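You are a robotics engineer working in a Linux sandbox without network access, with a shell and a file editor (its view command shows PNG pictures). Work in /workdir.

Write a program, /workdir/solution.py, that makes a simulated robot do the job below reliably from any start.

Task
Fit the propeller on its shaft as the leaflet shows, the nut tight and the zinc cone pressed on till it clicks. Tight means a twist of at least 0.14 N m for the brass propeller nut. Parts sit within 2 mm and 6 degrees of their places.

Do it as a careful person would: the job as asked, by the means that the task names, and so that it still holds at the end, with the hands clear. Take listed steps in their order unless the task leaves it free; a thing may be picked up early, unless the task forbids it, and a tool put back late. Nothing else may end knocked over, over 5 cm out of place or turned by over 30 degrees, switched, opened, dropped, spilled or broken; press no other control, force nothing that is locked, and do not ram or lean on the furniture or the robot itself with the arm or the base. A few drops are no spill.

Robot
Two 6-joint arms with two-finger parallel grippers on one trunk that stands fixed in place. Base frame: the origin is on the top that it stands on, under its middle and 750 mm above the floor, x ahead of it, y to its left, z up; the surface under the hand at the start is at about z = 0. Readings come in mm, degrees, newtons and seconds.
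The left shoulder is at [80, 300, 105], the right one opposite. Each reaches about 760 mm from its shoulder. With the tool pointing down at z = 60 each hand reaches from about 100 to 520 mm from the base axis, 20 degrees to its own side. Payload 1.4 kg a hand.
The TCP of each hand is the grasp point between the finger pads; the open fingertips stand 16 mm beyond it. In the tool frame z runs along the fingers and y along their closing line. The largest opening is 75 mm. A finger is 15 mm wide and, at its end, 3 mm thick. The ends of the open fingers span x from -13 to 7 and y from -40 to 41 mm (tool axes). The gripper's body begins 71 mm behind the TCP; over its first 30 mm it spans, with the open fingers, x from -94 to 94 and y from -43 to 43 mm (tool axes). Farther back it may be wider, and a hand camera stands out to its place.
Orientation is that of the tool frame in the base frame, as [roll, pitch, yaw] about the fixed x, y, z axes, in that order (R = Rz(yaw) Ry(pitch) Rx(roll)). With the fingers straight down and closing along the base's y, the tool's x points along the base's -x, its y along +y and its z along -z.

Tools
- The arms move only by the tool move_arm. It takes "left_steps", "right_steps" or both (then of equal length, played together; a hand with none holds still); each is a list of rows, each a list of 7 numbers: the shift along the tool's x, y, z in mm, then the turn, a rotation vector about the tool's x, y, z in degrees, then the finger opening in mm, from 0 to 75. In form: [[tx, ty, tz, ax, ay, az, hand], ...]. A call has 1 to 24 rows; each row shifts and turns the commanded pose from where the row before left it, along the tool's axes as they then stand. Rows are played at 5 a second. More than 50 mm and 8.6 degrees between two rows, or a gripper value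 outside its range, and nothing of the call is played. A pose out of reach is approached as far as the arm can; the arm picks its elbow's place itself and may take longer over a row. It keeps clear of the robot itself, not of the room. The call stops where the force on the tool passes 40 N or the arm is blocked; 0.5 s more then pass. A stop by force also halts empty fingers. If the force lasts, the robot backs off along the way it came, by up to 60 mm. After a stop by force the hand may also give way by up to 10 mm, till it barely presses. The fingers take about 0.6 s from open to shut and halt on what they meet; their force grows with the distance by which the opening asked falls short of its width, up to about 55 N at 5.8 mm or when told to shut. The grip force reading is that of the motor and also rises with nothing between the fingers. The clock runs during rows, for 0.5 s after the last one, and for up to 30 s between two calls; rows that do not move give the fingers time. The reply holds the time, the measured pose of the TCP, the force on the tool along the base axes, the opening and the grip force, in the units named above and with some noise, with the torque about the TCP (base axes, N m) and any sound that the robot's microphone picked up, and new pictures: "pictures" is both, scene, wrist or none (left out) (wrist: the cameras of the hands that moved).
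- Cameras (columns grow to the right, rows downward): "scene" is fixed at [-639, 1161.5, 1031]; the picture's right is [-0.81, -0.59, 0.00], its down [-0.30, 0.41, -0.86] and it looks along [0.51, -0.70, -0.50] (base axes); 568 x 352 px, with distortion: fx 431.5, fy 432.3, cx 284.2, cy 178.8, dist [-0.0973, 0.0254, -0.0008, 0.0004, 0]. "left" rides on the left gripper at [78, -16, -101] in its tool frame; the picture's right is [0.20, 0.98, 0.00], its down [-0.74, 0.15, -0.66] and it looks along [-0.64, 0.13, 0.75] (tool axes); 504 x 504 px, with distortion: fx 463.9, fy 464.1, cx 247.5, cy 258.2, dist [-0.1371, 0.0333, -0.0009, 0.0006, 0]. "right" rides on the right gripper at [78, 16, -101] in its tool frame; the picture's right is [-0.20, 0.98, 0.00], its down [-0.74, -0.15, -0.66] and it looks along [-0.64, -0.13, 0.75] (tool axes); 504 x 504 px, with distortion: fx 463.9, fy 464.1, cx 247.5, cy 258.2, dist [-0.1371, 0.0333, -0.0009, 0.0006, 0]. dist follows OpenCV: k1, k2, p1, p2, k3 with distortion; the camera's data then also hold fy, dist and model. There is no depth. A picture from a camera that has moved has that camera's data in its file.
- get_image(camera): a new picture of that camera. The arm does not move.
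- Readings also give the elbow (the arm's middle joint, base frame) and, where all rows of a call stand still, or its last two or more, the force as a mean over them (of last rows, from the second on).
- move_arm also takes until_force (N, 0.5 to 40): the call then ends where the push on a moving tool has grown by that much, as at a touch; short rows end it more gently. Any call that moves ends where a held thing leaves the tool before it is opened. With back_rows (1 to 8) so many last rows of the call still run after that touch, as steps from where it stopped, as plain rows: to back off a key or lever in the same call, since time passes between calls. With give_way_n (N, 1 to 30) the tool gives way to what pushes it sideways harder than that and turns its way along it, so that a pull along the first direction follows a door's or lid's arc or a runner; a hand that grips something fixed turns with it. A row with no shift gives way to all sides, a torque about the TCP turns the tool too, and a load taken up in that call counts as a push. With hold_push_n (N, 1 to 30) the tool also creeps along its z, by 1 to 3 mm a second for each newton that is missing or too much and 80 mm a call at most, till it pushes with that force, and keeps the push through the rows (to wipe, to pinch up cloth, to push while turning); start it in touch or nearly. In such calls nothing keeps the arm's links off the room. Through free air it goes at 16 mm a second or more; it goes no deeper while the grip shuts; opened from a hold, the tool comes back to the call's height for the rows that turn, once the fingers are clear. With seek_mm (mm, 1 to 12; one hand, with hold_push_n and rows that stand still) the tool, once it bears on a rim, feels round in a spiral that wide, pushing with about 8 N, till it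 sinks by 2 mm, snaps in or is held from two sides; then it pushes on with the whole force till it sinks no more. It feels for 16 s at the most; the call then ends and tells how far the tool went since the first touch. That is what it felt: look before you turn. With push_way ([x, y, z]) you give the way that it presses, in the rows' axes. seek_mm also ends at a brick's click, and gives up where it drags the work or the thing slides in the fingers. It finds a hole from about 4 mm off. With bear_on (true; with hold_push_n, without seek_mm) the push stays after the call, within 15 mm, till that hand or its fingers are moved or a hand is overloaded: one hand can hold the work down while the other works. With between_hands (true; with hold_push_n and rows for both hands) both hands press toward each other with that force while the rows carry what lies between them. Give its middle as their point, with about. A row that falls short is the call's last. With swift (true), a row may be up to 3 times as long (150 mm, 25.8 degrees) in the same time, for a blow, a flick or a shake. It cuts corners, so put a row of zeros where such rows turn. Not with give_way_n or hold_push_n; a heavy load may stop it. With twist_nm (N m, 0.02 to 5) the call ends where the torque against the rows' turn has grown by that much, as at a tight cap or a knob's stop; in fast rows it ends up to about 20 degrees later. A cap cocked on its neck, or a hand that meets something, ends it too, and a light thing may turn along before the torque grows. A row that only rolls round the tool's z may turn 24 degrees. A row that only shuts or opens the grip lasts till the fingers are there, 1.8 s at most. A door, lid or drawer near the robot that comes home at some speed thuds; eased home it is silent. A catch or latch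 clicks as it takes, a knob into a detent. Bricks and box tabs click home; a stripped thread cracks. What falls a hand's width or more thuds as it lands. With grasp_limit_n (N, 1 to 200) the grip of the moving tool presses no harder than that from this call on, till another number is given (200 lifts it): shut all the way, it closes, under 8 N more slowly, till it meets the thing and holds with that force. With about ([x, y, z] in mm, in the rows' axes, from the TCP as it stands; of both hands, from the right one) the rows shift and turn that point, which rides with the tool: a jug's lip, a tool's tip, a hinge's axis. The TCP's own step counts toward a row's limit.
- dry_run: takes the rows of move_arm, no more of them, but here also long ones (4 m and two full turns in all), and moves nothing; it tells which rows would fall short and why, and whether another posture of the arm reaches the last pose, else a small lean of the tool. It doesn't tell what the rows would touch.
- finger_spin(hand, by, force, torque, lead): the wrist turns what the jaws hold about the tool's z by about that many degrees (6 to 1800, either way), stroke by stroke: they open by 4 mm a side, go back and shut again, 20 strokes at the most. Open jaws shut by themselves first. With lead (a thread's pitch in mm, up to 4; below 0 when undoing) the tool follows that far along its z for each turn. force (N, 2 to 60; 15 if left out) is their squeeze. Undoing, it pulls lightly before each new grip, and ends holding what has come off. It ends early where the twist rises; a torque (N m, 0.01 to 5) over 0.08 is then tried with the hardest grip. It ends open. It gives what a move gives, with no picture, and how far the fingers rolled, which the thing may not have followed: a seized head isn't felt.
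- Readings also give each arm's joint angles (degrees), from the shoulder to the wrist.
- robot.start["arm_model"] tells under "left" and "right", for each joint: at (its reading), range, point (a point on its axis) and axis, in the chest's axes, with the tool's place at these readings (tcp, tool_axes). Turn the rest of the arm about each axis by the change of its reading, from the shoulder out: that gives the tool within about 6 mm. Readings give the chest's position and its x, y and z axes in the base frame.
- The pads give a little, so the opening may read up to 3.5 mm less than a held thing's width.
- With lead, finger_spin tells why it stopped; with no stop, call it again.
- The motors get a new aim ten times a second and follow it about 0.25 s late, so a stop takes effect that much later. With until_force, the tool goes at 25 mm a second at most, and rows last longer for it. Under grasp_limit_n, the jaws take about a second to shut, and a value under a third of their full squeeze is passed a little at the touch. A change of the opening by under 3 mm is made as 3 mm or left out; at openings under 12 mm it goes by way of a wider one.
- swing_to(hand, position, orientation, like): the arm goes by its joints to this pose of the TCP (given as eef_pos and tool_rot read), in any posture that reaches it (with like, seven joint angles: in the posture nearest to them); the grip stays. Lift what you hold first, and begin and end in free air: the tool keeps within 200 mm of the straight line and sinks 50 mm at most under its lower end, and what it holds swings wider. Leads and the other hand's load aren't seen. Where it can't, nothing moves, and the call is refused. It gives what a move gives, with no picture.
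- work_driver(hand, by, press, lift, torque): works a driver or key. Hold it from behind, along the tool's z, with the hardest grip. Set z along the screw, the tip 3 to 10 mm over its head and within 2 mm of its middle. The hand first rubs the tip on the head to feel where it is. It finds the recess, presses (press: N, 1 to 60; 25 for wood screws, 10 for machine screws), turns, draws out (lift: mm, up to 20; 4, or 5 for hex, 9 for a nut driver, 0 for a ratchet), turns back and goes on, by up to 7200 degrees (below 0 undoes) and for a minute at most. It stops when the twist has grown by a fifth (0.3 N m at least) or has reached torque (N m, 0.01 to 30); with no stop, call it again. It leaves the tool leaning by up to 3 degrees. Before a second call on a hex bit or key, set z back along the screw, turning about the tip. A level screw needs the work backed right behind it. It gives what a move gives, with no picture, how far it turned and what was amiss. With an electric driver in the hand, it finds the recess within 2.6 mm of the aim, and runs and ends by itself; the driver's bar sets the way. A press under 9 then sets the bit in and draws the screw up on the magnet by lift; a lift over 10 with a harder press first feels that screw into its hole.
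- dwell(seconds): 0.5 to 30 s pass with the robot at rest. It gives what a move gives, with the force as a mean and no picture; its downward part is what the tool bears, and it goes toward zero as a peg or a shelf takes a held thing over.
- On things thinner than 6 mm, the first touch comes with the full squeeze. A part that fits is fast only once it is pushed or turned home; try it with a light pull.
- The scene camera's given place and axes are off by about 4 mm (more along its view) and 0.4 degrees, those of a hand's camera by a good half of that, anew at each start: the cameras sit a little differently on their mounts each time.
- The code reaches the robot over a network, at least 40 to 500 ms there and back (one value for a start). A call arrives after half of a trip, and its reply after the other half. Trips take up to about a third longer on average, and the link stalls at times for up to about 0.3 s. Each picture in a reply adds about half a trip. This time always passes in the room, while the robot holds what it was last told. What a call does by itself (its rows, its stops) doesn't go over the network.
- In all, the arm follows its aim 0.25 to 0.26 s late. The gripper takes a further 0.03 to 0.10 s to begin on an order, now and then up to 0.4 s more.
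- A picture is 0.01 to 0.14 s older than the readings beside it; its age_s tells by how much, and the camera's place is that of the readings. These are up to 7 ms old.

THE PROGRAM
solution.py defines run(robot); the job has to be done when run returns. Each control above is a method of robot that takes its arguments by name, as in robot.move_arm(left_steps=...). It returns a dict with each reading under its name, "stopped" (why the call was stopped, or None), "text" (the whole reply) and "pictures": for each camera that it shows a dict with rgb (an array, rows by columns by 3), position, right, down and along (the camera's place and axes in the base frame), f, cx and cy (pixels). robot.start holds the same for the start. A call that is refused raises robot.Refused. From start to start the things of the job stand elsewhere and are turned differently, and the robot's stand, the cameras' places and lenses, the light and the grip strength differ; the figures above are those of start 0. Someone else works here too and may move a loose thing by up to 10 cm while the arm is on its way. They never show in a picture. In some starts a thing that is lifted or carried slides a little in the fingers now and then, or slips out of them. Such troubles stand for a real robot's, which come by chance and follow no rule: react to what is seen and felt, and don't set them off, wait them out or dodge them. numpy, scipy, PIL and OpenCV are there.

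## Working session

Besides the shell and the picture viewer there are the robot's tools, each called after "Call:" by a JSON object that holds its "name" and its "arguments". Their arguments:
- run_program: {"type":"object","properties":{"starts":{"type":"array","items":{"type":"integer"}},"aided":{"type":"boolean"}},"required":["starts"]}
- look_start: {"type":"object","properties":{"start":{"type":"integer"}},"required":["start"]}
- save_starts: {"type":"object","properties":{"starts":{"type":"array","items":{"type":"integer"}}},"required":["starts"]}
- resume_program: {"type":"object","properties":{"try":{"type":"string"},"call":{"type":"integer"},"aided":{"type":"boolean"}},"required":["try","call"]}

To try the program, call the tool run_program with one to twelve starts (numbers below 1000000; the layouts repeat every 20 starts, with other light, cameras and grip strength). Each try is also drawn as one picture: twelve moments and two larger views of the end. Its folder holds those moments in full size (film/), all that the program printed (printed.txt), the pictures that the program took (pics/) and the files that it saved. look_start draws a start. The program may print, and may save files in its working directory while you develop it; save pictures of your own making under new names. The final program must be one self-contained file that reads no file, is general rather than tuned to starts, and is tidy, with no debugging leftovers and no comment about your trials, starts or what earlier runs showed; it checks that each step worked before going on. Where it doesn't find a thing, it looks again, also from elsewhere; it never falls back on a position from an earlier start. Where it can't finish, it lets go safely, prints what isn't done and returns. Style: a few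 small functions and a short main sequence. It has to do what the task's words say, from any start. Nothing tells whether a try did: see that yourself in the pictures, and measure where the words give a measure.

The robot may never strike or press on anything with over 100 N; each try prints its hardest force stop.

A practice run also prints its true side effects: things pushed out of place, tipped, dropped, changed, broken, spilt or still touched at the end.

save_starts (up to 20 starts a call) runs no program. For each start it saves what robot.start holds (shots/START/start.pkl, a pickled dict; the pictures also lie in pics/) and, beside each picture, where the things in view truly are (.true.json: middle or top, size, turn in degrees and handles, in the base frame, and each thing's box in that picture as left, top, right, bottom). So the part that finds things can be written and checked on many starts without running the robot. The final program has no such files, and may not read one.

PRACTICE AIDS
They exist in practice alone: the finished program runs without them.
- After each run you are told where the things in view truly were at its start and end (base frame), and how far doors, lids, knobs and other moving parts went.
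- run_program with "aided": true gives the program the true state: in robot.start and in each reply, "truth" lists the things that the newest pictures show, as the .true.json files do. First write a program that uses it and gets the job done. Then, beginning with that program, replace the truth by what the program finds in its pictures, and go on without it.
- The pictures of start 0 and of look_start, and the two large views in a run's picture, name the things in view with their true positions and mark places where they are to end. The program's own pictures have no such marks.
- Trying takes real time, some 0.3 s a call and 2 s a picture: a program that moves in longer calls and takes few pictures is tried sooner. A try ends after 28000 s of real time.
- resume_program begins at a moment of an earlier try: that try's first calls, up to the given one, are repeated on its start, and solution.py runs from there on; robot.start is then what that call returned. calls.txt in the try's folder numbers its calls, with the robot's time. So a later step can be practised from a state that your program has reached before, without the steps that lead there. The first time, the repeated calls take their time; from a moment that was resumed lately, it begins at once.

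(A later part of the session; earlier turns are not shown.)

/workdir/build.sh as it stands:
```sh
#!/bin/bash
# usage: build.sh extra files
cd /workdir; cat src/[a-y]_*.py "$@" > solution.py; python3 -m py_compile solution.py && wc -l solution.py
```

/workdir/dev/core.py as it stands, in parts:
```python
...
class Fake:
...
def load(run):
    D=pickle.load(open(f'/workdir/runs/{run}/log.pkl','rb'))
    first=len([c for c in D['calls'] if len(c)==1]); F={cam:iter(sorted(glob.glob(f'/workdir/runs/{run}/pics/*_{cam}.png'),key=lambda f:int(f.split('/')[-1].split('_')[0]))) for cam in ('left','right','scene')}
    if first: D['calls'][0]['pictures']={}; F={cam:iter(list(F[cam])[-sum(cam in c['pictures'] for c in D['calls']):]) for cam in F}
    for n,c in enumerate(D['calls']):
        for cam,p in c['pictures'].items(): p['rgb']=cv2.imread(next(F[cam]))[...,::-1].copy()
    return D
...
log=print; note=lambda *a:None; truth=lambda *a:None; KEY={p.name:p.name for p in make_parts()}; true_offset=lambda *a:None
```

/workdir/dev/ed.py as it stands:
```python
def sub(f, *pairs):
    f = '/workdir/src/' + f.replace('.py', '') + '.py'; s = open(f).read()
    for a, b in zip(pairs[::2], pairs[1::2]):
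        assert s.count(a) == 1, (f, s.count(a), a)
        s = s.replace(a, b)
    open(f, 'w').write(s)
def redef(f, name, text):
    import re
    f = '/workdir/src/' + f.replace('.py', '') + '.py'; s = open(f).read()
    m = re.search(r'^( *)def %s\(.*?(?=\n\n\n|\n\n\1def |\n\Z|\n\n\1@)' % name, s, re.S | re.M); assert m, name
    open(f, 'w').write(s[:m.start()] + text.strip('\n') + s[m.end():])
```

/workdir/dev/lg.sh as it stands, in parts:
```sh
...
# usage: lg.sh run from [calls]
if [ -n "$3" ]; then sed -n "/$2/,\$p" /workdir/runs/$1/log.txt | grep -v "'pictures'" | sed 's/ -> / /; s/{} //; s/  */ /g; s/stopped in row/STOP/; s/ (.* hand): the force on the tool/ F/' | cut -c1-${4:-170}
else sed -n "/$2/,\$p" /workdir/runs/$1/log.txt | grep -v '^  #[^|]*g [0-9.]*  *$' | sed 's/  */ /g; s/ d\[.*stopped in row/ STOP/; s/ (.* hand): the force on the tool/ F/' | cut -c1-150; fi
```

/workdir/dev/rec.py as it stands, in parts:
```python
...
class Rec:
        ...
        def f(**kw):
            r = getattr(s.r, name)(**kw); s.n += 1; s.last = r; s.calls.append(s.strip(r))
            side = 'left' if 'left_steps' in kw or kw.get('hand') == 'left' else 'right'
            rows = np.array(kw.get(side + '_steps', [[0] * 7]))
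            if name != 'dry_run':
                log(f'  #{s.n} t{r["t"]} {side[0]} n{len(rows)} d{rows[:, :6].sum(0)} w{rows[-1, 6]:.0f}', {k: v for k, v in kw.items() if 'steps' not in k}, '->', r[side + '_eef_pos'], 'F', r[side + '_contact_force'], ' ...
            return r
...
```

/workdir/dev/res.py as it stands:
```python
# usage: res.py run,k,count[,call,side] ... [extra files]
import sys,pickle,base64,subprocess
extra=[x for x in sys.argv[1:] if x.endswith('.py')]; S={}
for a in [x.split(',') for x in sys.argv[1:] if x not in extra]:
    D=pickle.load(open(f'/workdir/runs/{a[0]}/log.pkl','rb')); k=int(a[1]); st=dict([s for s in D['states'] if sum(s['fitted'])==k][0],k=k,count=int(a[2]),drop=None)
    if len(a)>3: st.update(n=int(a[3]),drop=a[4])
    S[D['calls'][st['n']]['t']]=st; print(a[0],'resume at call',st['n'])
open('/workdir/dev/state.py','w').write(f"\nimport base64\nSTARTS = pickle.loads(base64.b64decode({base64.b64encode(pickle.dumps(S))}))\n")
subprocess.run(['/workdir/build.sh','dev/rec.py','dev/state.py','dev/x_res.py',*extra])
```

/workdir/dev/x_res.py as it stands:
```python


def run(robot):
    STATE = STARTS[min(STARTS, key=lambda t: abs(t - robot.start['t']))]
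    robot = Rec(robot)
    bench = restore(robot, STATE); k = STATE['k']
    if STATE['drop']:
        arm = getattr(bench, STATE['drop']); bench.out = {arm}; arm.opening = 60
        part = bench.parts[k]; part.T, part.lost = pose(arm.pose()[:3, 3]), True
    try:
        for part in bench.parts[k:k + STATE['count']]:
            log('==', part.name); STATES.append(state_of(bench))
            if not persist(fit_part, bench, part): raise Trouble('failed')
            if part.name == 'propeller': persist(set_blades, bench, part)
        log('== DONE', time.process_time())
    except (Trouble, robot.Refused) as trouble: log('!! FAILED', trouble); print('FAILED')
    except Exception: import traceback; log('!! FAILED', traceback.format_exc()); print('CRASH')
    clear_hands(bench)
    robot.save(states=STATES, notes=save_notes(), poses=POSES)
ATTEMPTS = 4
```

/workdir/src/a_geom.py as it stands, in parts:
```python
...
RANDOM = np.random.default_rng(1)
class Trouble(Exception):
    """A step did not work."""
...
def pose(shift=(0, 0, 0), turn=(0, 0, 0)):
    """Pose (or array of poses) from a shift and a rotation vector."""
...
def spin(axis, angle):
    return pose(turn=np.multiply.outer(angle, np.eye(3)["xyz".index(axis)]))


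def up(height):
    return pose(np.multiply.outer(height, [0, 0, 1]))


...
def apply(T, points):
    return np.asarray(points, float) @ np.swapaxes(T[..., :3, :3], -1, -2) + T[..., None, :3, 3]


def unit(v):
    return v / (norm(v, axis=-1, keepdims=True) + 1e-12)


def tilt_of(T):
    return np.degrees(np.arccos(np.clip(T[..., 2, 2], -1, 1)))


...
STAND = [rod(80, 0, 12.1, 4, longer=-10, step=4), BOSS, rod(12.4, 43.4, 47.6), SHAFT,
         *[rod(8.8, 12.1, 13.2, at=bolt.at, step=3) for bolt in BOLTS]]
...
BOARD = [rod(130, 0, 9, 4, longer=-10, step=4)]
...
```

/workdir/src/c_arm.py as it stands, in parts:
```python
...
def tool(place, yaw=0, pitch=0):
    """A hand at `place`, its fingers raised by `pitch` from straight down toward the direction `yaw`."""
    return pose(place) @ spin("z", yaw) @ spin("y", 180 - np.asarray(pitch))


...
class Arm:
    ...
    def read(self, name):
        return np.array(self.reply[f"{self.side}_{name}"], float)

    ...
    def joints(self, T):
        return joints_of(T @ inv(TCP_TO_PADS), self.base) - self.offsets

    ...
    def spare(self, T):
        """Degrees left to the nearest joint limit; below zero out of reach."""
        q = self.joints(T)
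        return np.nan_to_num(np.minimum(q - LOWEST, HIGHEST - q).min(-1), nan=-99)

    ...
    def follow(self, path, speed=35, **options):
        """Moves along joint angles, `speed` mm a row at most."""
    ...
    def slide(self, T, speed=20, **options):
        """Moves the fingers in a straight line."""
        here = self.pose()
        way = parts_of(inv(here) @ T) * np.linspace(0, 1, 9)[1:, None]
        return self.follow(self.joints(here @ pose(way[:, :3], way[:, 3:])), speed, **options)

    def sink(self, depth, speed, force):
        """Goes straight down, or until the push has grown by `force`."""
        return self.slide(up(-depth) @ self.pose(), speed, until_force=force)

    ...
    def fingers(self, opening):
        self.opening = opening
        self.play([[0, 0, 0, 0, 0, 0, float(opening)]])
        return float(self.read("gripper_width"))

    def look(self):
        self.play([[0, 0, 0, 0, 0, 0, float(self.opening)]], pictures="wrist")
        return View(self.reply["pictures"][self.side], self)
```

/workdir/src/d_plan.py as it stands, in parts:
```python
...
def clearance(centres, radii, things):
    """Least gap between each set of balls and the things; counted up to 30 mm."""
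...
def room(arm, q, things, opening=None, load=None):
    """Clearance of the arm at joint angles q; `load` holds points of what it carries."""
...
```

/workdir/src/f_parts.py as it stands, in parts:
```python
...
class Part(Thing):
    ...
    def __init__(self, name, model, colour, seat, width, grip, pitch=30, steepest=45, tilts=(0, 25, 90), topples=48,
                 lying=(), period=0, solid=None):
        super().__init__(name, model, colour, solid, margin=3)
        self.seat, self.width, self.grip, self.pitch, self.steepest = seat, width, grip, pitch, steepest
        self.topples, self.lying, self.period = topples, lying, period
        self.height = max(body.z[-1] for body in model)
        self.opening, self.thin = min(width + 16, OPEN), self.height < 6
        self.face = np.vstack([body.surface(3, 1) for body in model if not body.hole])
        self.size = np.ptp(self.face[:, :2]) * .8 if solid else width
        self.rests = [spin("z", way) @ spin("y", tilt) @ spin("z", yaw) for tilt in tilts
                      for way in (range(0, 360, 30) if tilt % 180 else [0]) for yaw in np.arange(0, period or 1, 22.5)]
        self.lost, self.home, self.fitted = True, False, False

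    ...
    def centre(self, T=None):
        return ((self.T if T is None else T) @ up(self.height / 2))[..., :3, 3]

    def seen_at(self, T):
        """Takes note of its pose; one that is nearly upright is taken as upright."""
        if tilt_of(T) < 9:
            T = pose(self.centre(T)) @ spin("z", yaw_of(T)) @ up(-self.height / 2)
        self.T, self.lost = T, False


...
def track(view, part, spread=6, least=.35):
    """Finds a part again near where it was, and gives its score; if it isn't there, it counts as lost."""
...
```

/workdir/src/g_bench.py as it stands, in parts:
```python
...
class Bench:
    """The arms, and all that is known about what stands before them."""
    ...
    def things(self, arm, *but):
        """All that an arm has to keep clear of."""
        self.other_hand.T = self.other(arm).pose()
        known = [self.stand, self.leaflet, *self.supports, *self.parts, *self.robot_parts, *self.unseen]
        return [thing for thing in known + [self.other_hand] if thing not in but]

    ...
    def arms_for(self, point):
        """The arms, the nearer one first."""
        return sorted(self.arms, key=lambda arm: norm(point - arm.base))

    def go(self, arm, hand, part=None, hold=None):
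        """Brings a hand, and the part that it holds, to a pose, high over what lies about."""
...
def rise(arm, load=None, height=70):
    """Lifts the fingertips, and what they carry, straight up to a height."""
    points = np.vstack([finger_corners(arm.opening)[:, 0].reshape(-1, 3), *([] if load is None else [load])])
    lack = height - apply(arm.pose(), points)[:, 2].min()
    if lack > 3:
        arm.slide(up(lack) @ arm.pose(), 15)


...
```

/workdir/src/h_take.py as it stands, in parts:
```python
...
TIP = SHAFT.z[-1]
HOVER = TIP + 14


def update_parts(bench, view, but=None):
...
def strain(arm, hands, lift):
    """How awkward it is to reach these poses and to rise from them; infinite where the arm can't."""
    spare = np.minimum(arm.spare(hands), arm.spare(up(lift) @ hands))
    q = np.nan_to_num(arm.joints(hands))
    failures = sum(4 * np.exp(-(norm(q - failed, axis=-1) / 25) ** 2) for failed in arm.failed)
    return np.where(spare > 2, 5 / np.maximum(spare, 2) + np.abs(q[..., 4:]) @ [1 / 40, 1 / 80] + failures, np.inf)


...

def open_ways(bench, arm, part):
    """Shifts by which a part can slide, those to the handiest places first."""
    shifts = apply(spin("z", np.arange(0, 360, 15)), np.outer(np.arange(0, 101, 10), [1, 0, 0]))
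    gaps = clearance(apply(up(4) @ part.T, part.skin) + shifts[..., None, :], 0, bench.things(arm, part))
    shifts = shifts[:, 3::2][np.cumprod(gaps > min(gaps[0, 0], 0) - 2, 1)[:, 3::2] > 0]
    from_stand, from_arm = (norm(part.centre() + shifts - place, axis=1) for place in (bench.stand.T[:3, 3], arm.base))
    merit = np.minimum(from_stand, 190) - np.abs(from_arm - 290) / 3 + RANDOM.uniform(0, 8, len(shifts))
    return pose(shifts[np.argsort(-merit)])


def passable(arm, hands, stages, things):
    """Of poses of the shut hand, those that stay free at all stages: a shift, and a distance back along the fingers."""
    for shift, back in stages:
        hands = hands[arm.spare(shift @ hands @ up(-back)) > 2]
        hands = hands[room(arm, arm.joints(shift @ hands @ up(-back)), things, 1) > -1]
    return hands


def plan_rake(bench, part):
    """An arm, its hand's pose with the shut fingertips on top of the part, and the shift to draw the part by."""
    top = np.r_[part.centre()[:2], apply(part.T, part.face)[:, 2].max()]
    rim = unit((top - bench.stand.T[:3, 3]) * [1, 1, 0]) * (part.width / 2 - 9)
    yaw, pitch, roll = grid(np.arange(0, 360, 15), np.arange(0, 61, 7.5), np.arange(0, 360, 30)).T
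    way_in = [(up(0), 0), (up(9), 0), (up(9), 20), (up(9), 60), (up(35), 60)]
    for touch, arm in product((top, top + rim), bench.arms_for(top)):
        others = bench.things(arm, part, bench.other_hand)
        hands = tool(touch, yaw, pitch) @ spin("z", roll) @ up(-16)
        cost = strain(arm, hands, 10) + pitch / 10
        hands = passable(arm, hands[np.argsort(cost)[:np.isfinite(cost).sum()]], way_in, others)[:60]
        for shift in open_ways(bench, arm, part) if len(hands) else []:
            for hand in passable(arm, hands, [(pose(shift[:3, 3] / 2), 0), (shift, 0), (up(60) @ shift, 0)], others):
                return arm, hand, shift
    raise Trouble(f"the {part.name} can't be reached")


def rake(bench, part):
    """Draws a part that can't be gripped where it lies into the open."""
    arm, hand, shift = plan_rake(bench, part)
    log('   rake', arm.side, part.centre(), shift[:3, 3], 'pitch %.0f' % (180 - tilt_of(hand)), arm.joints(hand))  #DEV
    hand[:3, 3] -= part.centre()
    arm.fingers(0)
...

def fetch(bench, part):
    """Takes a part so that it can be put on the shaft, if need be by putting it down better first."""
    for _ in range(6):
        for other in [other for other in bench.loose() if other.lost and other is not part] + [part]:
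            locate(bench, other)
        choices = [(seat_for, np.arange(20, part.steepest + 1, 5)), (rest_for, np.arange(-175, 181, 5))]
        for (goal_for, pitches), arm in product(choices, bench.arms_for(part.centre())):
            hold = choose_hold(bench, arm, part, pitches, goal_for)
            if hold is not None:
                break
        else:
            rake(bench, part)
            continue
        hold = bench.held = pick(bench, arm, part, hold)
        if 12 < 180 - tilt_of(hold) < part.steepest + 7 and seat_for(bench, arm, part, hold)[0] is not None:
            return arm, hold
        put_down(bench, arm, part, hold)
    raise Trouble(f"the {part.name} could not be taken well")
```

Call:
{"name": "run_program", "arguments": {"starts": [149], "aided": true}}

```text
start 149: the program ran to its end; ended at 841 s after 557 calls; force stops 0; side effects: none; picture: runs/053_start149/film.png
truly, at the start (base frame, mm): propeller shaft stand middle [173.0, -76.0, 80.0], turned -79.0 degrees; brass thrust washer middle [365.0, -406.0, 14.0], turned -141.0 degrees; white propeller middle [280.0, 164.0, 37.0], turned -91.0 degrees; orange drive sleeve middle [399.0, -326.0, 36.0], turned 104.0 degrees; steel spacer middle [332.0, -338.0, 13.0], turned 23.0 degrees; dark lock washer middle [242.0, -257.0, 18.0], turned -91.0 degrees; brass propeller nut middle [390.0, -204.0, 13.0], turned -41.0 degrees; zinc nose cone middle [309.0, -485.0, 14.0], turned -61.0 degrees; hardware board middle [271.0, -327.0, 11.0], turned -91.0 degrees; propeller board middle [276.0, 173.0, 11.0], turned -91.0 degrees; propeller leaflet middle [535.0, -75.0, 133.0], turned -90.0 degrees
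truly, at the end (base frame, mm): propeller shaft stand middle [173.0, -76.0, 80.0], turned -79.0 degrees; white propeller middle [168.0, -85.0, 87.0], turned -81.0 degrees; orange drive sleeve middle [173.0, -76.0, 97.0], turned -172.0 degrees; steel spacer middle [173.0, -76.0, 128.0], turned 87.0 degrees; dark lock washer middle [173.0, -76.0, 133.0], turned -86.0 degrees; brass propeller nut middle [173.0, -76.0, 140.0], turned -62.0 degrees; zinc nose cone middle [173.0, -76.0, 164.0], turned -133.0 degrees; hardware board middle [271.0, -327.0, 11.0], turned -91.0 degrees; propeller board middle [276.0, 173.0, 11.0], turned -91.0 degrees; used spark plug middle [210.0, -745.0, 45.0], turned -180.0 degrees; used spark plug middle [174.0, -745.0, 45.0], turned -180.0 degrees; spark plug block middle [174.0, -745.0, 15.0], turned -180.0 degrees; propeller leaflet middle [535.0, -75.0, 133.0], turned -90.0 degrees
truly, parts that move: plug tester hood turns from 0 (shut) to 100 (open) degrees: -0 at the start, -0 to -0 on the way, -0 at the end; spark plug tester test key slides from 0 (shut) to 2 (open) mm: -0 at the start, -0 to -0 on the way, -0 at the end
spacer: stopped in row 5 (right hand): the held thing left the tool; the commanded pose is now the measured one
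nut: stopped in row 1 (right hand): the held thing left the tool; the commanded pose is now the measured one
```

```bash
cd /workdir; cat > dev/match.py <<'E'
import sys,glob,numpy as np
run=sys.argv[1]; a,b=int(sys.argv[2]),int(sys.argv[3])
C=[l.split() for l in open(f'/workdir/runs/{run}/calls.txt') if l[0].isdigit()]; t=np.array([0]+[float(c[1]) for c in C])
import json
F=sorted([f for f in glob.glob(f'/workdir/runs/{run}/pics/*.json') if 'scene' not in f and 'true' not in f],key=lambda f:int(f.split('/')[-1].split('_')[0]))
print(json.load(open(F[10])).keys())
print(' '.join(f'{n}:{t[n]-t[n-1]:.1f}' for n in range(a,b)))
print([f.split('/')[-1][:-5] for f in F if a<=int(f.split('/')[-1].split('_')[0])<b+30])
E
python3 dev/match.py 052_start149 245 330; python3 - <<'E'
exec(open('/workdir/dev/core.py').read())
D=pickle.load(open('/workdir/runs/053_start149/log.pkl','rb'))
print([n for n,c in enumerate(D['calls']) if c['pictures']][60:90])
print(sorted(int(f.split('/')[-1].split('_')[0]) for f in glob.glob('/workdir/runs/053_start149/pics/*.png'))[62:92])
E
```

```text
dict_keys(['position', 'right', 'down', 'along', 'f', 'cx', 'cy', 'fy', 'dist', 'model', 'age_s'])
245:2.5 246:0.8 247:2.3 248:4.0 249:1.0 250:1.1 251:0.8 252:1.4 253:1.6 254:4.4 255:1.1 256:1.3 257:2.0 258:0.8 259:3.3 260:0.7 261:2.3 262:4.0 263:1.0 264:1.2 265:0.7 266:1.6 267:1.3 268:4.3 269:1.2 270:0.8 271:1.9 272:0.8 273:3.5 274:0.8 275:2.3 276:4.0 277:1.0 278:1.2 279:0.8 280:1.4 281:1.8 282:4.3 283:1.2 284:0.8 285:2.1 286:0.7 287:3.3 288:0.8 289:2.4 290:4.0 291:1.0 292:1.1 293:0.8 294:1.6 295:1.4 296:4.6 297:1.1 298:0.8 299:2.0 300:0.7 301:3.3 302:0.8 303:2.3 304:4.1 305:1.0 306:1.2 307:0.7 308:1.5 309:1.6 310:4.3 311:1.2 312:1.3 313:2.0 314:0.7 315:3.3 316:0.8 317:2.5 318:4.1 319:0.9 320:1.0 321:0.7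 322:1.5 323:1.6 324:4.4 325:1.1 326:1.0 327:0.8 328:1.3 329:1.9
['246_right', '258_right', '260_right', '262_right', '264_right', '267_right', '269_right', '274_right', '278_right', '280_right', '282_right', '288_right', '295_right', '297_right', '303_right', '310_right', '313_right', '318_right', '325_right', '328_right', '333_right', '340_right', '343_right', '348_right', '355_right', '358_right']
[188, 199, 201, 203, 206, 208, 212, 215, 217, 228, 230, 232, 234, 237, 239, 243, 246, 248, 250, 253, 255, 259, 262, 264, 275, 278, 299, 320, 341, 362]
[219, 231, 233, 235, 238, 241, 245, 248, 250, 262, 264, 266, 268, 272, 274, 278, 281, 283, 285, 289, 291, 295, 298, 300, 312, 315, 337, 359, 382, 404]
```

```bash
cd /workdir; sed -i "s/if part.name == 'propeller': persist(set_blades, bench, part)/if part in bench.parts[1:5]: persist(set_blades, bench, bench.parts[1])/; s/^ATTEMPTS = 4/ATTEMPTS = 1/" dev/x_res.py; python3 dev/res.py 053_start149,5,1,242,right
```

```text
1705 solution.py
053_start149 resume at call 242
```

Call:
{"name": "resume_program", "arguments": {"try": "052_start149", "call": 242, "aided": true}}

```text
start 149: the program ran to its end; ended at 544 s after 88 calls; force stops 0; side effects: none; picture: runs/054_start149/film.png
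truly, at the start (base frame, mm): propeller shaft stand middle [173.0, -76.0, 80.0], turned -79.0 degrees; brass thrust washer middle [365.0, -406.0, 14.0], turned -141.0 degrees; white propeller middle [280.0, 164.0, 37.0], turned -91.0 degrees; orange drive sleeve middle [399.0, -326.0, 36.0], turned 104.0 degrees; steel spacer middle [332.0, -338.0, 13.0], turned 23.0 degrees; dark lock washer middle [242.0, -257.0, 18.0], turned -91.0 degrees; brass propeller nut middle [390.0, -204.0, 13.0], turned -41.0 degrees; zinc nose cone middle [309.0, -485.0, 14.0], turned -61.0 degrees; hardware board middle [271.0, -327.0, 11.0], turned -91.0 degrees; propeller board middle [276.0, 173.0, 11.0], turned -91.0 degrees; propeller leaflet middle [535.0, -75.0, 133.0], turned -90.0 degrees
truly, at the end (base frame, mm): propeller shaft stand middle [173.0, -76.0, 80.0], turned -79.0 degrees; white propeller middle [168.0, -86.0, 87.0], turned -80.0 degrees; orange drive sleeve middle [173.0, -76.0, 98.0], turned -171.0 degrees; dark lock washer middle [173.0, -75.0, 133.0], turned -74.0 degrees; brass propeller nut middle [270.0, -112.0, 13.0], turned -35.0 degrees; zinc nose cone middle [309.0, -485.0, 14.0], turned -61.0 degrees; hardware board middle [271.0, -327.0, 11.0], turned -91.0 degrees; propeller board middle [276.0, 173.0, 11.0], turned -91.0 degrees; used spark plug middle [210.0, -745.0, 45.0], turned -180.0 degrees; used spark plug middle [174.0, -745.0, 45.0], turned -180.0 degrees; propeller leaflet middle [535.0, -75.0, 133.0], turned -90.0 degrees; spark plug block middle [174.0, -745.0, 15.0], turned -180.0 degrees
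truly, parts that move: plug tester hood turns from 0 (shut) to 100 (open) degrees: -0 at the start, -0 to -0 on the way, -0 at the end
nut: the nut could not be taken well
FAILED
```

```bash
cd /workdir; sed 's/ -> / /; s/{} //; s/  */ /g; s/stopped in row/STOP/; s/ (.* hand): the force on the tool/ F/' runs/054_start149/log.txt | cut -c1-190 | head -62
```

```text
== nut
 #243 t384.3 r n5 d[ 89.1 -3.2 10.2 -1.5 -4.6 -16.9] w75 [196.1, -255.0, 140.3] F [0.6, 0.7, 0.8] M [-0.04, -0.01, -0.01] w 74.7 g 0.2 
 #244 t385.1 r n1 d[0. 0. 0. 0. 0. 0.] w75 {'pictures': 'wrist'} [196.2, -255.1, 140.4] F [0.9, 0.6, -0.1] M [0.01, -0.01, 0.0] w 74.7 g 0.0 
 found nut [ 270.6 -118. 9.4] tilt 89 score 0.53
 #245 t387.0 r n5 d[-134.4 -49. 24.9 0.7 4.4 5.3] w75 [309.7, -166.7, 122.4] F [-1.7, -0.4, -0.4] M [0.02, -0.01, -0.01] w 74.7 g 0.0 
 #246 t387.8 r n1 d[0. 0. 0. 0. 0. 0.] w75 {'pictures': 'wrist'} [309.8, -166.7, 122.4] F [-2.3, -1.3, -1.0] M [0.0, -0.01, 0.0] w 74.7 g 0.1 
 track nut [ 268.3 -117.2 10.1] tilt 90 score 0.70
 #247 t390.3 r n9 d[ 22.9 5.7 29.3 -7. -11.9 -59.5] w75 [295.2, -189.3, 94.3] F [1.8, 0.9, 0.1] M [-0.01, 0.0, -0.01] w 74.7 g 0.1 
 #248 t391.1 r n1 d[0. 0. 0. 0. 0. 0.] w75 {'pictures': 'wrist'} [295.1, -189.4, 94.2] F [0.6, 1.3, 0.9] M [0.0, 0.03, -0.01] w 74.7 g 0.0 
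 examine nut [ 270.4 -117.4 9.8] tilt 90 score 0.68 [(0.68, 90), (0.68, 90), (0.68, 90)] true [([271.0, -113.0, 13.0], 90)]
 plan nut seat_for 0 cost inf 
 plan nut seat_for 0 cost inf 
 plan nut rest_for 0 cost inf 
 plan nut rest_for 0 cost inf 
 rake right [ 270.4 -117.4 9.8] [ 63.6 -63.6 0. ] pitch 15 [ 28.5 13.7 112.5 53.4 -12.4 30.3]
 #249 t393.7 r n1 d[0. 0. 0. 0. 0. 0.] w0 [295.4, -188.6, 94.3] F [-1.4, -0.6, -0.8] M [-0.02, -0.03, 0.02] w 0.0 g 40.8 
 #250 t397.7 r n17 d[-36.9 47.9 -19.3 2.2 3.5 116. ] w0 [285.9, -131.8, 126.8] F [-2.3, -1.1, -0.5] M [0.02, 0.01, 0.04] w 0.0 g 41.2 
 #251 t398.7 r n2 d[-1.8 -3.5 26.1 0.1 0.1 0.4] w0 [284.4, -131.1, 100.7] F [0.3, 1.0, 0.9] M [0.0, 0.02, 0.04] w 0.0 g 40.9 
 #252 t399.8 r n3 d[ 0.2 2.4 40.4 -0. -0.1 0.1] w0 [280.3, -121.1, 63.2] F [-0.6, -1.1, 0.7] M [0.01, -0.01, 0.0] w 0.0 g 40.9 
 #253 t400.6 r n1 d[0. 0. 0. 0. 0. 0.] w0 {'pictures': 'wrist'} [280.2, -121.2, 63.2] F [-0.4, 0.6, 1.4] M [0.01, -0.03, 0.01] w 0.0 g 41.8 
 track nut [ 265.2 -115.5 11.8] tilt 90 score 0.64
 #254 t402.2 r n5 d[ 5.7 2.8 20.5 -0.1 -0.1 -0.2] w0 {'until_force': 10} [272.6, -112.8, 42.6] F [0.3, -0.9, 0.8] M [0.01, 0.02, -0.01] w 0.0 g 41.2 
 #255 t403.7 r n17 d[-2.9 -4.6 24.5 0. 0. 0. ] w0 {'until_force': 4} [272.4, -113.4, 40.6] F [0.0, -0.6, 1.6] M [0.0, -0.03, 0.0] w 0.0 g 41.1 STOP 4 F changed by as much as was asked; the c
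 #256 t408.0 r n19 d[-65. -60.2 -17.9 0.5 0.5 -0. ] w0 {'until_force': 12} [336.4, -175.5, 39.2] F [-1.0, -1.0, -0.3] M [-0.01, -0.03, -0.01] w 0.0 g 41.4 
 #257 t409.2 r n3 d[ 5.4 8.1 -43.1 -0. -0. -0. ] w0 [335.2, -175.9, 80.7] F [1.5, 0.7, -0.8] M [0.0, -0.01, -0.01] w 0.0 g 41.2 
 #258 t410.5 r n1 d[ 1.5 2.1 -11. -0. -0. -0. ] w75 [336.1, -176.0, 94.7] F [-1.6, 0.1, -1.0] M [0.02, 0.0, 0.01] w 75.0 g 0.0 
 #259 t412.5 r n7 d[ 56.9 -10.7 -15.3 14.6 -4.1 -39.4] w75 [283.7, -200.3, 110.9] F [2.2, 0.7, 1.3] M [0.01, 0.0, 0.0] w 75.0 g 0.1 
 #260 t413.2 r n1 d[0. 0. 0. 0. 0. 0.] w75 {'pictures': 'wrist'} [283.6, -200.3, 110.9] F [0.7, 0.9, 1.3] M [0.0, 0.01, -0.03] w 75.0 g 0.1 
 track nut [ 326.3 -202.2 4.5] tilt 86 score 0.03
 found nut [ 266.7 -119.2 13.8] tilt 89 score 0.61
 #261 t416.6 r n12 d[-20.7 -10.1 9.3 -5.4 -8.9 -77.2] w75 [290.6, -187.5, 104.2] F [0.4, 0.3, -0.5] M [-0.03, -0.01, -0.01] w 75.0 g 0.1 
 #262 t417.3 r n1 d[0. 0. 0. 0. 0. 0.] w75 {'pictures': 'wrist'} [290.6, -187.5, 104.2] F [0.9, 0.4, 0.2] M [0.01, -0.03, -0.02] w 75.0 g 0.1 
 examine nut [ 269.9 -116.3 9.9] tilt 89 score 0.61 [(0.61, 91), (0.61, 89), (0.6, 89)] true [([271.0, -113.0, 13.0], 90)]
 plan nut seat_for 0 cost inf 
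 plan nut seat_for 0 cost inf 
 plan nut rest_for 0 cost inf 
 plan nut rest_for 0 cost inf 
 rake right [ 269.9 -116.3 9.9] [ 63.6 -63.6 0. ] pitch 15 [ 28.7 13.7 112.5 53.4 -12.4 30.5]
 #263 t419.7 r n1 d[0. 0. 0. 0. 0. 0.] w0 [290.3, -186.7, 103.8] F [-0.3, -1.9, -0.7] M [-0.01, 0.02, 0.01] w 0.0 g 37.9 
 #264 t423.8 r n17 d[-26.2 40.6 -13.2 -1.6 2.2 116.7] w0 [283.9, -129.2, 127.7] F [-1.9, -0.6, -1.2] M [-0.01, -0.01, 0.01] w 0.0 g 38.9 
 #265 t424.8 r n2 d[-3.2 -5. 26.3 0.1 0.5 0.6] w0 [284.4, -129.7, 101.7] F [0.5, 0.6, 1.9] M [0.0, 0.06, 0.0] w 0.0 g 38.0 
 #266 t425.9 r n3 d[ 0.7 2. 41.1 -0. -0.1 -0.3] w0 [278.7, -119.9, 62.5] F [0.2, 0.4, 1.1] M [0.03, 0.03, 0.0] w 0.0 g 38.7 
 #267 t426.7 r n1 d[0. 0. 0. 0. 0. 0.] w0 {'pictures': 'wrist'} [278.5, -119.9, 62.0] F [-0.3, 0.0, -0.4] M [-0.02, 0.0, 0.02] w 0.0 g 38.6 
 track nut [ 265. -115.4 11.6] tilt 90 score 0.63
 #268 t428.1 r n4 d[ 4.3 1.9 19. -0.2 -0.3 -0.1] w0 {'until_force': 10} [272.3, -113.9, 43.8] F [1.1, -0.7, 0.3] M [0.0, 0.02, 0.03] w 0.0 g 38.0 
 #269 t429.8 r n17 d[-2.8 -4.7 24.5 0. -0. 0. ] w0 {'until_force': 4} [272.6, -113.8, 40.3] F [-1.3, -1.2, 1.5] M [0.0, 0.01, 0.02] w 0.0 g 38.3 STOP 5 F changed by as much as was asked; the
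 #270 t434.1 r n19 d[-64.6 -60.6 -18.1 0.5 0.5 -0. ] w0 {'until_force': 12} [336.2, -176.0, 39.5] F [-1.6, 0.0, 0.2] M [0.01, -0.01, -0.04] w 0.0 g 38.5 
 #271 t435.3 r n3 d[ 5.4 8.2 -42.8 -0. -0. -0. ] w0 [337.1, -175.6, 82.1] F [-0.2, -0.2, -2.1] M [0.01, -0.04, 0.03] w 0.0 g 37.9 
 #272 t436.6 r n1 d[ 1.3 1.9 -9.8 0. 0. 0. ] w75 [336.9, -176.7, 92.9] F [1.4, -0.5, -0.7] M [0.02, 0.03, -0.05] w 75.0 g 0.1 
 #273 t438.6 r n7 d[ 57.7 -9.2 -16.8 14.8 -4. -39. ] w75 [282.9, -202.1, 111.9] F [1.7, 1.8, 0.8] M [-0.01, 0.05, 0.03] w 75.0 g 0.1 
 #274 t439.4 r n1 d[0. 0. 0. 0. 0. 0.] w75 {'pictures': 'wrist'} [282.6, -202.2, 111.8] F [0.5, 0.2, 1.2] M [-0.01, 0.01, -0.05] w 75.0 g 0.1 
 track nut [ 319.9 -200.8 2. ] tilt 94 score 0.04
 found nut [ 266.6 -118.4 13.5] tilt 91 score 0.61
 #275 t442.7 r n12 d[-22. -8. 10.2 -5.7 -7.3 -77.4] w75 [290.1, -183.8, 102.2] F [1.0, 1.2, 0.7] M [-0.05, 0.03, -0.07] w 75.0 g 0.1 
 #276 t443.5 r n1 d[0. 0. 0. 0. 0. 0.] w75 {'pictures': 'wrist'} [289.8, -184.0, 101.8] F [2.0, 0.0, 1.6] M [-0.02, 0.0, -0.02] w 75.0 g 0.1 
 examine nut [ 269.6 -116.2 10.1] tilt 89 score 0.63 [(0.63, 89), (0.63, 89), (0.62, 91)] true [([270.0, -112.0, 13.0], 90)]
 plan nut seat_for 0 cost inf 
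 plan nut seat_for 0 cost inf 
 plan nut rest_for 0 cost inf 
 plan nut rest_for 0 cost inf 
 rake right [ 269.6 -116.2 10.1] [ 63.6 -63.6 0. ] pitch 15 [ 28.8 13.6 112.5 53.4 -12.4 30.5]
 #277 t446.0 r n1 d[0. 0. 0. 0. 0. 0.] w0 [289.8, -183.5, 101.7] F [-1.4, -1.1, 0.1] M [-0.04, -0.02, 0.0] w 0.0 g 42.2 
```

```bash
cd /workdir; cat dev/drop.py; for r in runs/*/log.txt; do if grep -q "rake \|can't be reached" $r; then echo "$r $(grep -c 'rake ' $r) $(grep -m1 -B12 "rake \|can't be reached" $r | grep 'examine\|track' | tail -1 | cut -c1-70) $(grep -m1 -B30 "rake \|can't be reached" $r | grep -o '^  #[0-9]*' | tail -1) $(tail -n 20 $r | grep -o 'DONE\|FAILED.*' | head -1)"; fi; done
```

```text
# ---- stress test: lets each part fall once on its way
DROPPED = {}
_go = Bench.go
def go_and_drop(self, arm, hand, part=None, hold=None):
    rng = DROPPED.setdefault('rng', np.random.default_rng(int(abs(self.stand.T[0, 3]) * 1000)))
    if part is None or DROPPED.get(part.name, 0) >= 1:
        return _go(self, arm, hand, part, hold)
    DROPPED[part.name] = DROPPED.get(part.name, 0) + 1
    play = arm.play
    def dropping(rows, **options):
        if len(rows) < 5: return play(rows, **options)
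        k = int(rng.integers(0, max(1, min(len(rows), 24) * .95)))
        rows = rows[:k] + [r[:6] + [min(75, part.width + 10.)] for r in rows[k:k + 3]]
        arm.play = play
        play(rows); arm.opening = part.opening; log('   DROP', part.name, k, arm.pose()[:3, 3])
        raise Trouble('test drop')
    arm.play = dropping
    try: _go(self, arm, hand, part, hold)
    finally: arm.play = play
Bench.go = go_and_drop
ATTEMPTS = 6
runs/027_start4/log.txt 0    examine sleeve [283.  -80.4  18.5] tilt 79 score 0.63 [(0.63, 79),    #153 FAILED the sleeve could not be fitted
runs/028_start4/log.txt 57    examine sleeve [283.5 -80.   18.2] tilt 79 score 0.60 [(0.6, 79), (   #153 FAILED the sleeve could not be fitted
runs/029_start4/log.txt 2    examine sleeve [283.4 -79.8  18.2] tilt 79 score 0.61 [(0.61, 79),    #153 DONE
runs/032_start1/log.txt 1    track nut [295.8  45.7   7.6] tilt 1 score 0.73   #415 DONE
runs/032_start3/log.txt 0    examine spacer [358.8 -30.8  14.8] tilt 3 score 0.54 [(0.53, 3), (0   #272 FAILED the spacer could not be fitted
runs/032_start5/log.txt 2    examine spacer [210.  353.1  22.6] tilt 102 score 0.36 [(0.29, 25),   #345 FAILED the spacer could not be fitted
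runs/032_start8/log.txt 0    track cone [463.7 218.5  31.4] tilt 20 score 0.11   #339 FAILED the nut could not be fitted
runs/032_start9/log.txt 1    examine nut [ 396.6 -238.7   17.5] tilt 90 score 0.64 [(0.64, 90),    #540 DONE
runs/033_start3/log.txt 2    track spacer [360.  -32.6  16.5] tilt 1 score 0.61   #270 FAILED the spacer could not be fitted
runs/034_start5/log.txt 1    examine spacer [200.4  -6.   16.4] tilt 1 score 0.47 [(0.47, 1), (0   #256 FAILED the spacer could not be fitted
runs/035_start8/log.txt 1    track nut [470.7 103.9   5.2] tilt 0 score 0.79   #339 FAILED the nut could not be fitted
runs/036_start5/log.txt 0    examine spacer [201.1  -6.1  17.1] tilt 1 score 0.49 [(0.48, 2), (0   #258 FAILED the spacer could not be fitted
runs/037_start5/log.txt 1    examine spacer [201.   -5.6  16.8] tilt 1 score 0.49 [(0.49, 2), (0   #430 FAILED the spacer could not be fitted
runs/038_start5/log.txt 7    examine spacer [199.8  -4.5  14.5] tilt 2 score 0.49 [(0.49, 2), (0   #224 FAILED the spacer could not be fitted
runs/039_start4/log.txt 24    examine sleeve [283.4 -79.8  18.2] tilt 79 score 0.59 [(0.59, 79),    #153 FAILED the sleeve could not be fitted
runs/040_start3/log.txt 3    examine spacer [359.4 -32.7  16.8] tilt 2 score 0.59 [(0.59, 2), (0   #270 FAILED the spacer could not be fitted
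runs/041_start8/log.txt 1    track nut [471.2 104.8   5.1] tilt 0 score 0.79   #339 DONE
runs/042_start4/log.txt 2    examine sleeve [283.6 -79.9  18. ] tilt 79 score 0.60 [(0.6, 79), (   #153 DONE
runs/043_start3/log.txt 4    examine spacer [359.4 -32.5  16.7] tilt 2 score 0.47 [(0.46, 2), (0   #266 DONE
runs/044_start123/log.txt 1    examine sleeve [ 491.5 -248.3   15. ] tilt 79 score 0.64 [(0.64, 79   #119 DONE
runs/054_start149/log.txt 6    examine nut [ 270.4 -117.4    9.8] tilt 90 score 0.68 [(0.68, 90),    #248 FAILED failed
```

```bash
cd /workdir; for r in 038_start5 041_start8 042_start4 043_start3; do echo $r $(head -1 runs/$r/log.txt) $(grep -m1 -o '^  #[0-9]* t[0-9.]*' runs/$r/log.txt) $(head -3 runs/$r/calls.txt | tr '\n' ';'); done
python3 - <<'E'
exec(open('/workdir/dev/ed.py').read())
s=open('/workdir/src/h_take.py').read()
a=s.index('def open_ways'); b=s.index('def fetch')
new='''def open_ways(bench, arm, part):
    """Shifts by which a part can slide, and how unhandy the place is where each leaves it."""
    shifts = apply(spin("z", np.arange(0, 360, 15)), np.outer(np.arange(0, 101, 10), [1, 0, 0]))
    gaps = clearance(apply(up(4) @ part.T, part.skin) + shifts[..., None, :], 0, bench.things(arm, part))
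    shifts = shifts[:, 3::2][np.cumprod(gaps > min(gaps[0, 0], 0) - 2, 1)[:, 3::2] > 0]
    from_stand, from_arm = (norm(part.centre() + shifts - place, axis=1) for place in (bench.stand.T[:3, 3], arm.base))
    return shifts, np.abs(from_arm - 290) / 30 - np.minimum(from_stand, 190) / 10


def touches(part, shifts, pushing):
    """Places for the fingertips to move a part by these shifts: behind it to push it, or else on top of it."""
    points, count = apply(part.T, part.face) - part.centre(), len(shifts)
    if pushing:
        aside = -unit(shifts) * (10 - (points @ unit(shifts).T).min(0))[:, None]
        return (part.centre() + aside) * [1, 1, 0] + np.outer(RANDOM.choice(LEVELS, count), [0, 0, 1])
    aside = RANDOM.normal(size=(count, 3)) * [1, 1, 0] * (part.width / 2 - 9) / 2
    return part.centre() + aside + [0, 0, points[:, 2].max()]


def plan_rake(bench, arm, part, pushing):
    """A pose of the shut hand and a shift by which it brings the part into the open; None if there is none."""
    shifts, cost = open_ways(bench, arm, part)
    if not len(shifts):
        return None
    drawn = RANDOM.integers(len(shifts), size=30000)
    yaw, pitch, roll = RANDOM.uniform(0, [360, 60, 360], (len(drawn), 3)).T
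    places, shifts = touches(part, shifts[drawn], pushing), shifts[drawn]
    hands = tool(places, yaw, pitch) @ spin("z", roll) @ up(-16)
    cost = cost[drawn] + strain(arm, hands, 10) + pitch / 10 + pushing * places[:, 2] / 5
    kept = np.flatnonzero(np.isfinite(cost) & (places[:, 2] < apply(part.T, part.skin)[:, 2].max() + 2 - 4 * pushing))
    others = bench.things(arm, part, bench.other_hand)
    for share, height, back in (0, 2, 0), (1, 2, 0), (.5, 2, 0), (0, 9, 20), (0, 9, 60), (0, 35, 60), (1, 60, 0):
        stage = pose(share * shifts[kept] + [0, 0, height]) @ hands[kept] @ up(-back)
        kept, stage = kept[arm.spare(stage) > 2], stage[arm.spare(stage) > 2]
        kept = kept[room(arm, arm.joints(stage), others + [part] * (pushing and not share), 1) > 0]
    for k in sorted(kept, key=cost.__getitem__)[:1]:
        return hands[k], pose(shifts[k])


def rake(bench, part):
    """Brings a part that can't be gripped where it lies into the open, by pushing or by drawing it, in turn."""
    part.pushed = not part.pushed
    for pushing, arm in product((part.pushed, not part.pushed), bench.arms_for(part.centre())):
        if plan := plan_rake(bench, arm, part, pushing):
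            break
    else:
        raise Trouble(f"the {part.name} can't be reached")
    hand, shift = pose(-part.centre()) @ plan[0], plan[1]
    log('   rake', arm.side, 'push' if pushing else 'draw', part.centre(), apply(hand, [[0, 0, 16]])[0], shift[:3, 3], 'pitch %.0f' % (180 - tilt_of(hand)), arm.joints(plan[0]))  #DEV
    arm.fingers(0)
    bench.go(arm, up(35) @ pose(part.centre()) @ hand @ up(-60))
    for back in (60, 20):
        arm.slide(up(9) @ pose(part.centre()) @ hand @ up(-back))
    track(arm.look(), part, 4, least=.28)
    arm.slide(up(9) @ pose(part.centre()) @ hand, 5, until_force=10)
    arm.sink(14 if pushing else 25, 1.5, 4)
    start = up(0 if pushing else -3) @ arm.pose()
    arm.follow(arm.joints(pose(np.linspace(0, shift[:3, 3], 9)) @ start), 5, until_force=15)
    part.T = shift @ part.T
    rise(arm)


'''
open('/workdir/src/h_take.py','w').write(s[:a]+new+s[b:])
sub('h_take','HOVER = TIP + 14\n','HOVER = TIP + 14\nLEVELS = [body.z[-1] for body in (BOARD[0], STAND[0])] + [0]\n')
sub('f_parts','self.lost, self.home, self.fitted = True, False, False','self.lost, self.pushed, self.home, self.fitted = True, False, False, False')
E
cat > dev/rk.py <<'E'
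exec(open('/workdir/dev/core.py').read())
for run,k in (('054_start149',5),('038_start5',3),('041_start8',5),('042_start4',2),('043_start3',3)):
    D=pickle.load(open(f'/workdir/runs/{run}/log.pkl','rb')); st=D['states'][0]
    b=Bench(Fake(int(run.split('start')[1]))); b.unseen=[]
    for a,v in zip(b.arms,st['arms']): a.offsets,a.mount,a.cast,a.opening=v
    for t,T in zip((b.stand,b.leaflet,*b.boards.values(),*b.parts),st['poses']): t.T=T
    for p,f in zip(b.parts,st['fitted']): p.fitted=f
    part=b.parts[k]; n0=[int(l.split()[0][1:]) for l in open(f'/workdir/runs/{run}/log.txt').read().split('   rake')[0].split('\n') if l.startswith('  #')][-1]
    part.seen_at([T for n,s,fn,name,T in D['poses'] if name==part.name and n<=n0 and fn in('examine','track')][-1])
    print(run,part.name,part.centre(),'from stand',apply(inv(b.stand.T),[part.centre()])[0],'tilt %.0f'%tilt_of(part.T))
    for pushing in (True,False):
        for arm in b.arms_for(part.centre()):
            t=time.time(); p=plan_rake(b,arm,part,pushing)
            print('  ',pushing,arm.side,'%.1fs'%(time.time()-t),p and (apply(p[0],[[0,0,16]])[0]-part.centre()*[1,1,0],p[1][:3,3],round(180-tilt_of(p[0])),arm.joints(p[0])))
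E
python3 dev/rk.py
```

```text
038_start5 == spacer #215 t408.6 1 3.3 s move_arm;2 5.2 s move_arm;3 6.5 s move_arm;
041_start8 == nut #333 t550.2 1 2.8 s move_arm;2 4.6 s move_arm;3 5.8 s move_arm;
042_start4 == sleeve #148 t267.7 1 3.3 s move_arm;2 5.2 s move_arm;3 6.5 s move_arm;
043_start3 == spacer #257 t485.2 1 3.4 s move_arm;2 5.4 s move_arm;3 6.8 s move_arm;
054_start149 nut [ 270.43 -117.42    9.77] from stand [55.34 86.87  9.77] tilt 90
   True right 4.7s (array([-6.28, 23.42,  9.  ]), array([ 12.94, -48.3 ,   0.  ]), 20, array([ 30.19,  24.86, 104.23,  61.49, -13.88,  48.3 ]))
   True left 2.5s (array([ 0.  , 22.76, 12.1 ]), array([ -0., -70.,   0.]), 39, array([-44.2 ,  43.68,  78.25,  51.61,  40.35, -29.01]))
   False right 4.8s (array([ 0.75, -0.5 , 21.53]), array([ 63.64, -63.64,   0.  ]), 15, array([ 29.34,  17.76, 107.73,  58.03, -11.78,  26.32]))
   False left 2.2s (array([ 1.69, -4.31, 21.53]), array([45.  , 77.94,  0.  ]), 34, array([-48.34,  46.03,  68.66,  55.47,  34.26, -27.72]))
038_start5 spacer [199.42  -4.87  15.02] from stand [-44.12  40.48  15.02] tilt 0
   True right 4.0s None
   True left 3.6s None
   False right 3.4s None
   False left 3.2s None
041_start8 nut [471.24 104.82   5.09] from stand [128.26  84.53   5.09] tilt 0
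   True left 0.9s None
   True right 0.3s None
   False left 2.5s (array([-2.39, -1.08, 10.99]), array([ 0., 50.,  0.]), 34, array([-15.63,  19.05, 117.93,  12.01,  11.72, -84.46]))
   False right 0.9s None
042_start4 sleeve [283.59 -79.92  18.03] from stand [-101.11   48.71   18.03] tilt 79
   True right 4.1s (array([40.39, 10.82, 12.1 ]), array([-86.93, -23.29,   0.  ]), 22, array([ 25.22,  19.35, 112.01,  45.33, -22.65,  94.9 ]))
   True left 2.7s (array([-33.4 ,  19.28,   9.  ]), array([ 25.98, -15.  ,   0.  ]), 20, array([-74.7 ,  35.08,  86.16,  55.07, -22.17,  45.27]))
   False right 5.4s (array([-10.09,  -9.19,  41.38]), array([-86.93, -23.29,   0.  ]), 0, array([ 55.75,   9.05, 110.26,  57.52,  -0.73, -80.33]))
   False left 2.2s (array([ 0.69, -1.57, 41.38]), array([-90.,   0.,   0.]), 23, array([-67.59,  36.68,  73.36,  58.11, -21.7 ,   8.99]))
043_start3 spacer [359.44 -32.53  16.67] from stand [-29.59  67.11  16.67] tilt 0
   True right 3.0s None
   True left 2.6s None
   False right 3.1s (array([ 0.9 ,  1.79, 20.37]), array([ -0., -90.,   0.]), 54, array([ 24.76,  35.85,  91.53,  44.92, -53.27, -14.68]))
   False left 2.0s None
```

```bash
cd /workdir; python3 - <<'E'
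s=open('dev/rk.py').read().replace("(('054_start149',5),('038_start5',3),('041_start8',5),('042_start4',2),('043_start3',3))","(('038_start5',3),)")
s=s.replace("for run,k","""import inspect,re
src=open('/workdir/src/h_take.py').read(); src=src[src.index('def plan_rake'):src.index('def rake')]
exec(src.replace("        stage = pose(","        print(len(kept),end=' '); stage = pose(").replace("    drawn =","    print(len(shifts),'shifts',sorted({round(np.degrees(np.arctan2(s[1],s[0]))) for s in shifts}),bench.stand.T[:2,3]); drawn ="))
for run,k""")
exec(s)
E
```

```text
038_start5 spacer [199.42  -4.87  15.02] from stand [-44.12  40.48  15.02] tilt 0
31 shifts [-165, -30, -15, 0, 135, 150, 165, 180] [222.61  50.34]
15062 0 0 0 0 0 0    True right 3.8s None
31 shifts [-165, -30, -15, 0, 135, 150, 165, 180] [222.61  50.34]
14282 0 0 0 0 0 0    True left 3.8s None
31 shifts [-165, -30, -15, 0, 135, 150, 165, 180] [222.61  50.34]
14776 6 2 2 1 1 1    False right 3.4s None
31 shifts [-165, -30, -15, 0, 135, 150, 165, 180] [222.61  50.34]
14108 0 0 0 0 0 0    False left 3.3s None
```

```bash
cd /workdir; cat > dev/slips.py <<'E'
import glob,pickle,numpy as np,re
for f in sorted(glob.glob('/workdir/runs/*/log.pkl')):
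    try: D=pickle.load(open(f,'rb'))
    except Exception: continue
    C=D['calls']; st=[t['centre'] for c in C for t in c.get('truth',[]) if 'shaft stand' in t['name']]
    for n,c in enumerate(C):
        if 'left the tool' in (c.get('stopped') or '') and st:
            side='left' if 'left hand' in c['stopped'] else 'right'; m=n-1
            while m>0 and 't' in C[m-1] and C[m-1].get(side+'_grip_force',0)>20: m-=1
            p=np.array(c[side+'_eef_pos']); p0=np.array(C[m].get(side+'_eef_pos',p))
            print(f.split('/')[-2],'w %.0f'%C[m].get(side+'_gripper_width',0),'dt %.1f'%(c['t']-C[m].get('t',0)),'calls',n-m,'z %.0f'%p[2],'moved %.0f'%np.linalg.norm((p-p0)[:2]),'from stand %.0f'%np.linalg.norm(p[:2]-st[0][:2]))
E
python3 dev/slips.py
```

```text
Traceback (most recent call last):
  File "/workdir/dev/slips.py", line 5, in <module>
    C=D['calls']; st=[t['centre'] for c in C for t in c.get('truth',[]) if 'shaft stand' in t['name']]
      ~^^^^^^^^^
TypeError: list indices must be integers or slices, not str
```

```bash
cd /workdir; sed -i "s/    C=D\['calls'\];/    C=D['calls'] if isinstance(D,dict) else D;/" dev/slips.py; python3 dev/slips.py
```

```text
017_start2 w 24 dt 11.5 calls 9 z 164 moved 13 from stand 14
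017_start2 w 24 dt 5.6 calls 4 z 165 moved 10 from stand 8
020_start14 w 31 dt 4.4 calls 3 z 152 moved 65 from stand 191
021_start14 w 36 dt 1.8 calls 1 z 88 moved 3 from stand 156
025_start16 w 28 dt 4.2 calls 3 z 185 moved 144 from stand 265
025_start16 w 24 dt 4.4 calls 3 z 245 moved 172 from stand 119
026_start0 w 36 dt 4.1 calls 3 z 228 moved 18 from stand 158
026_start0 w 36 dt 1.4 calls 1 z 76 moved 0 from stand 160
032_start3 w 38 dt 5.8 calls 3 z 146 moved 119 from stand 347
042_start4 w 39 dt 1.4 calls 1 z 88 moved 1 from stand 154
044_start121 w 30 dt 4.1 calls 3 z 159 moved 98 from stand 119
044_start121 w 31 dt 1.7 calls 1 z 80 moved 1 from stand 375
045_start128 w 38 dt 8.1 calls 5 z 71 moved 215 from stand 367
048_start135 w 37 dt 4.2 calls 3 z 153 moved 109 from stand 138
048_start135 w 24 dt 5.5 calls 3 z 215 moved 295 from stand 106
053_start149 w 28 dt 1.4 calls 1 z 80 moved 2 from stand 307
053_start149 w 24 dt 1.9 calls 2 z 97 moved 0 from stand 249
```

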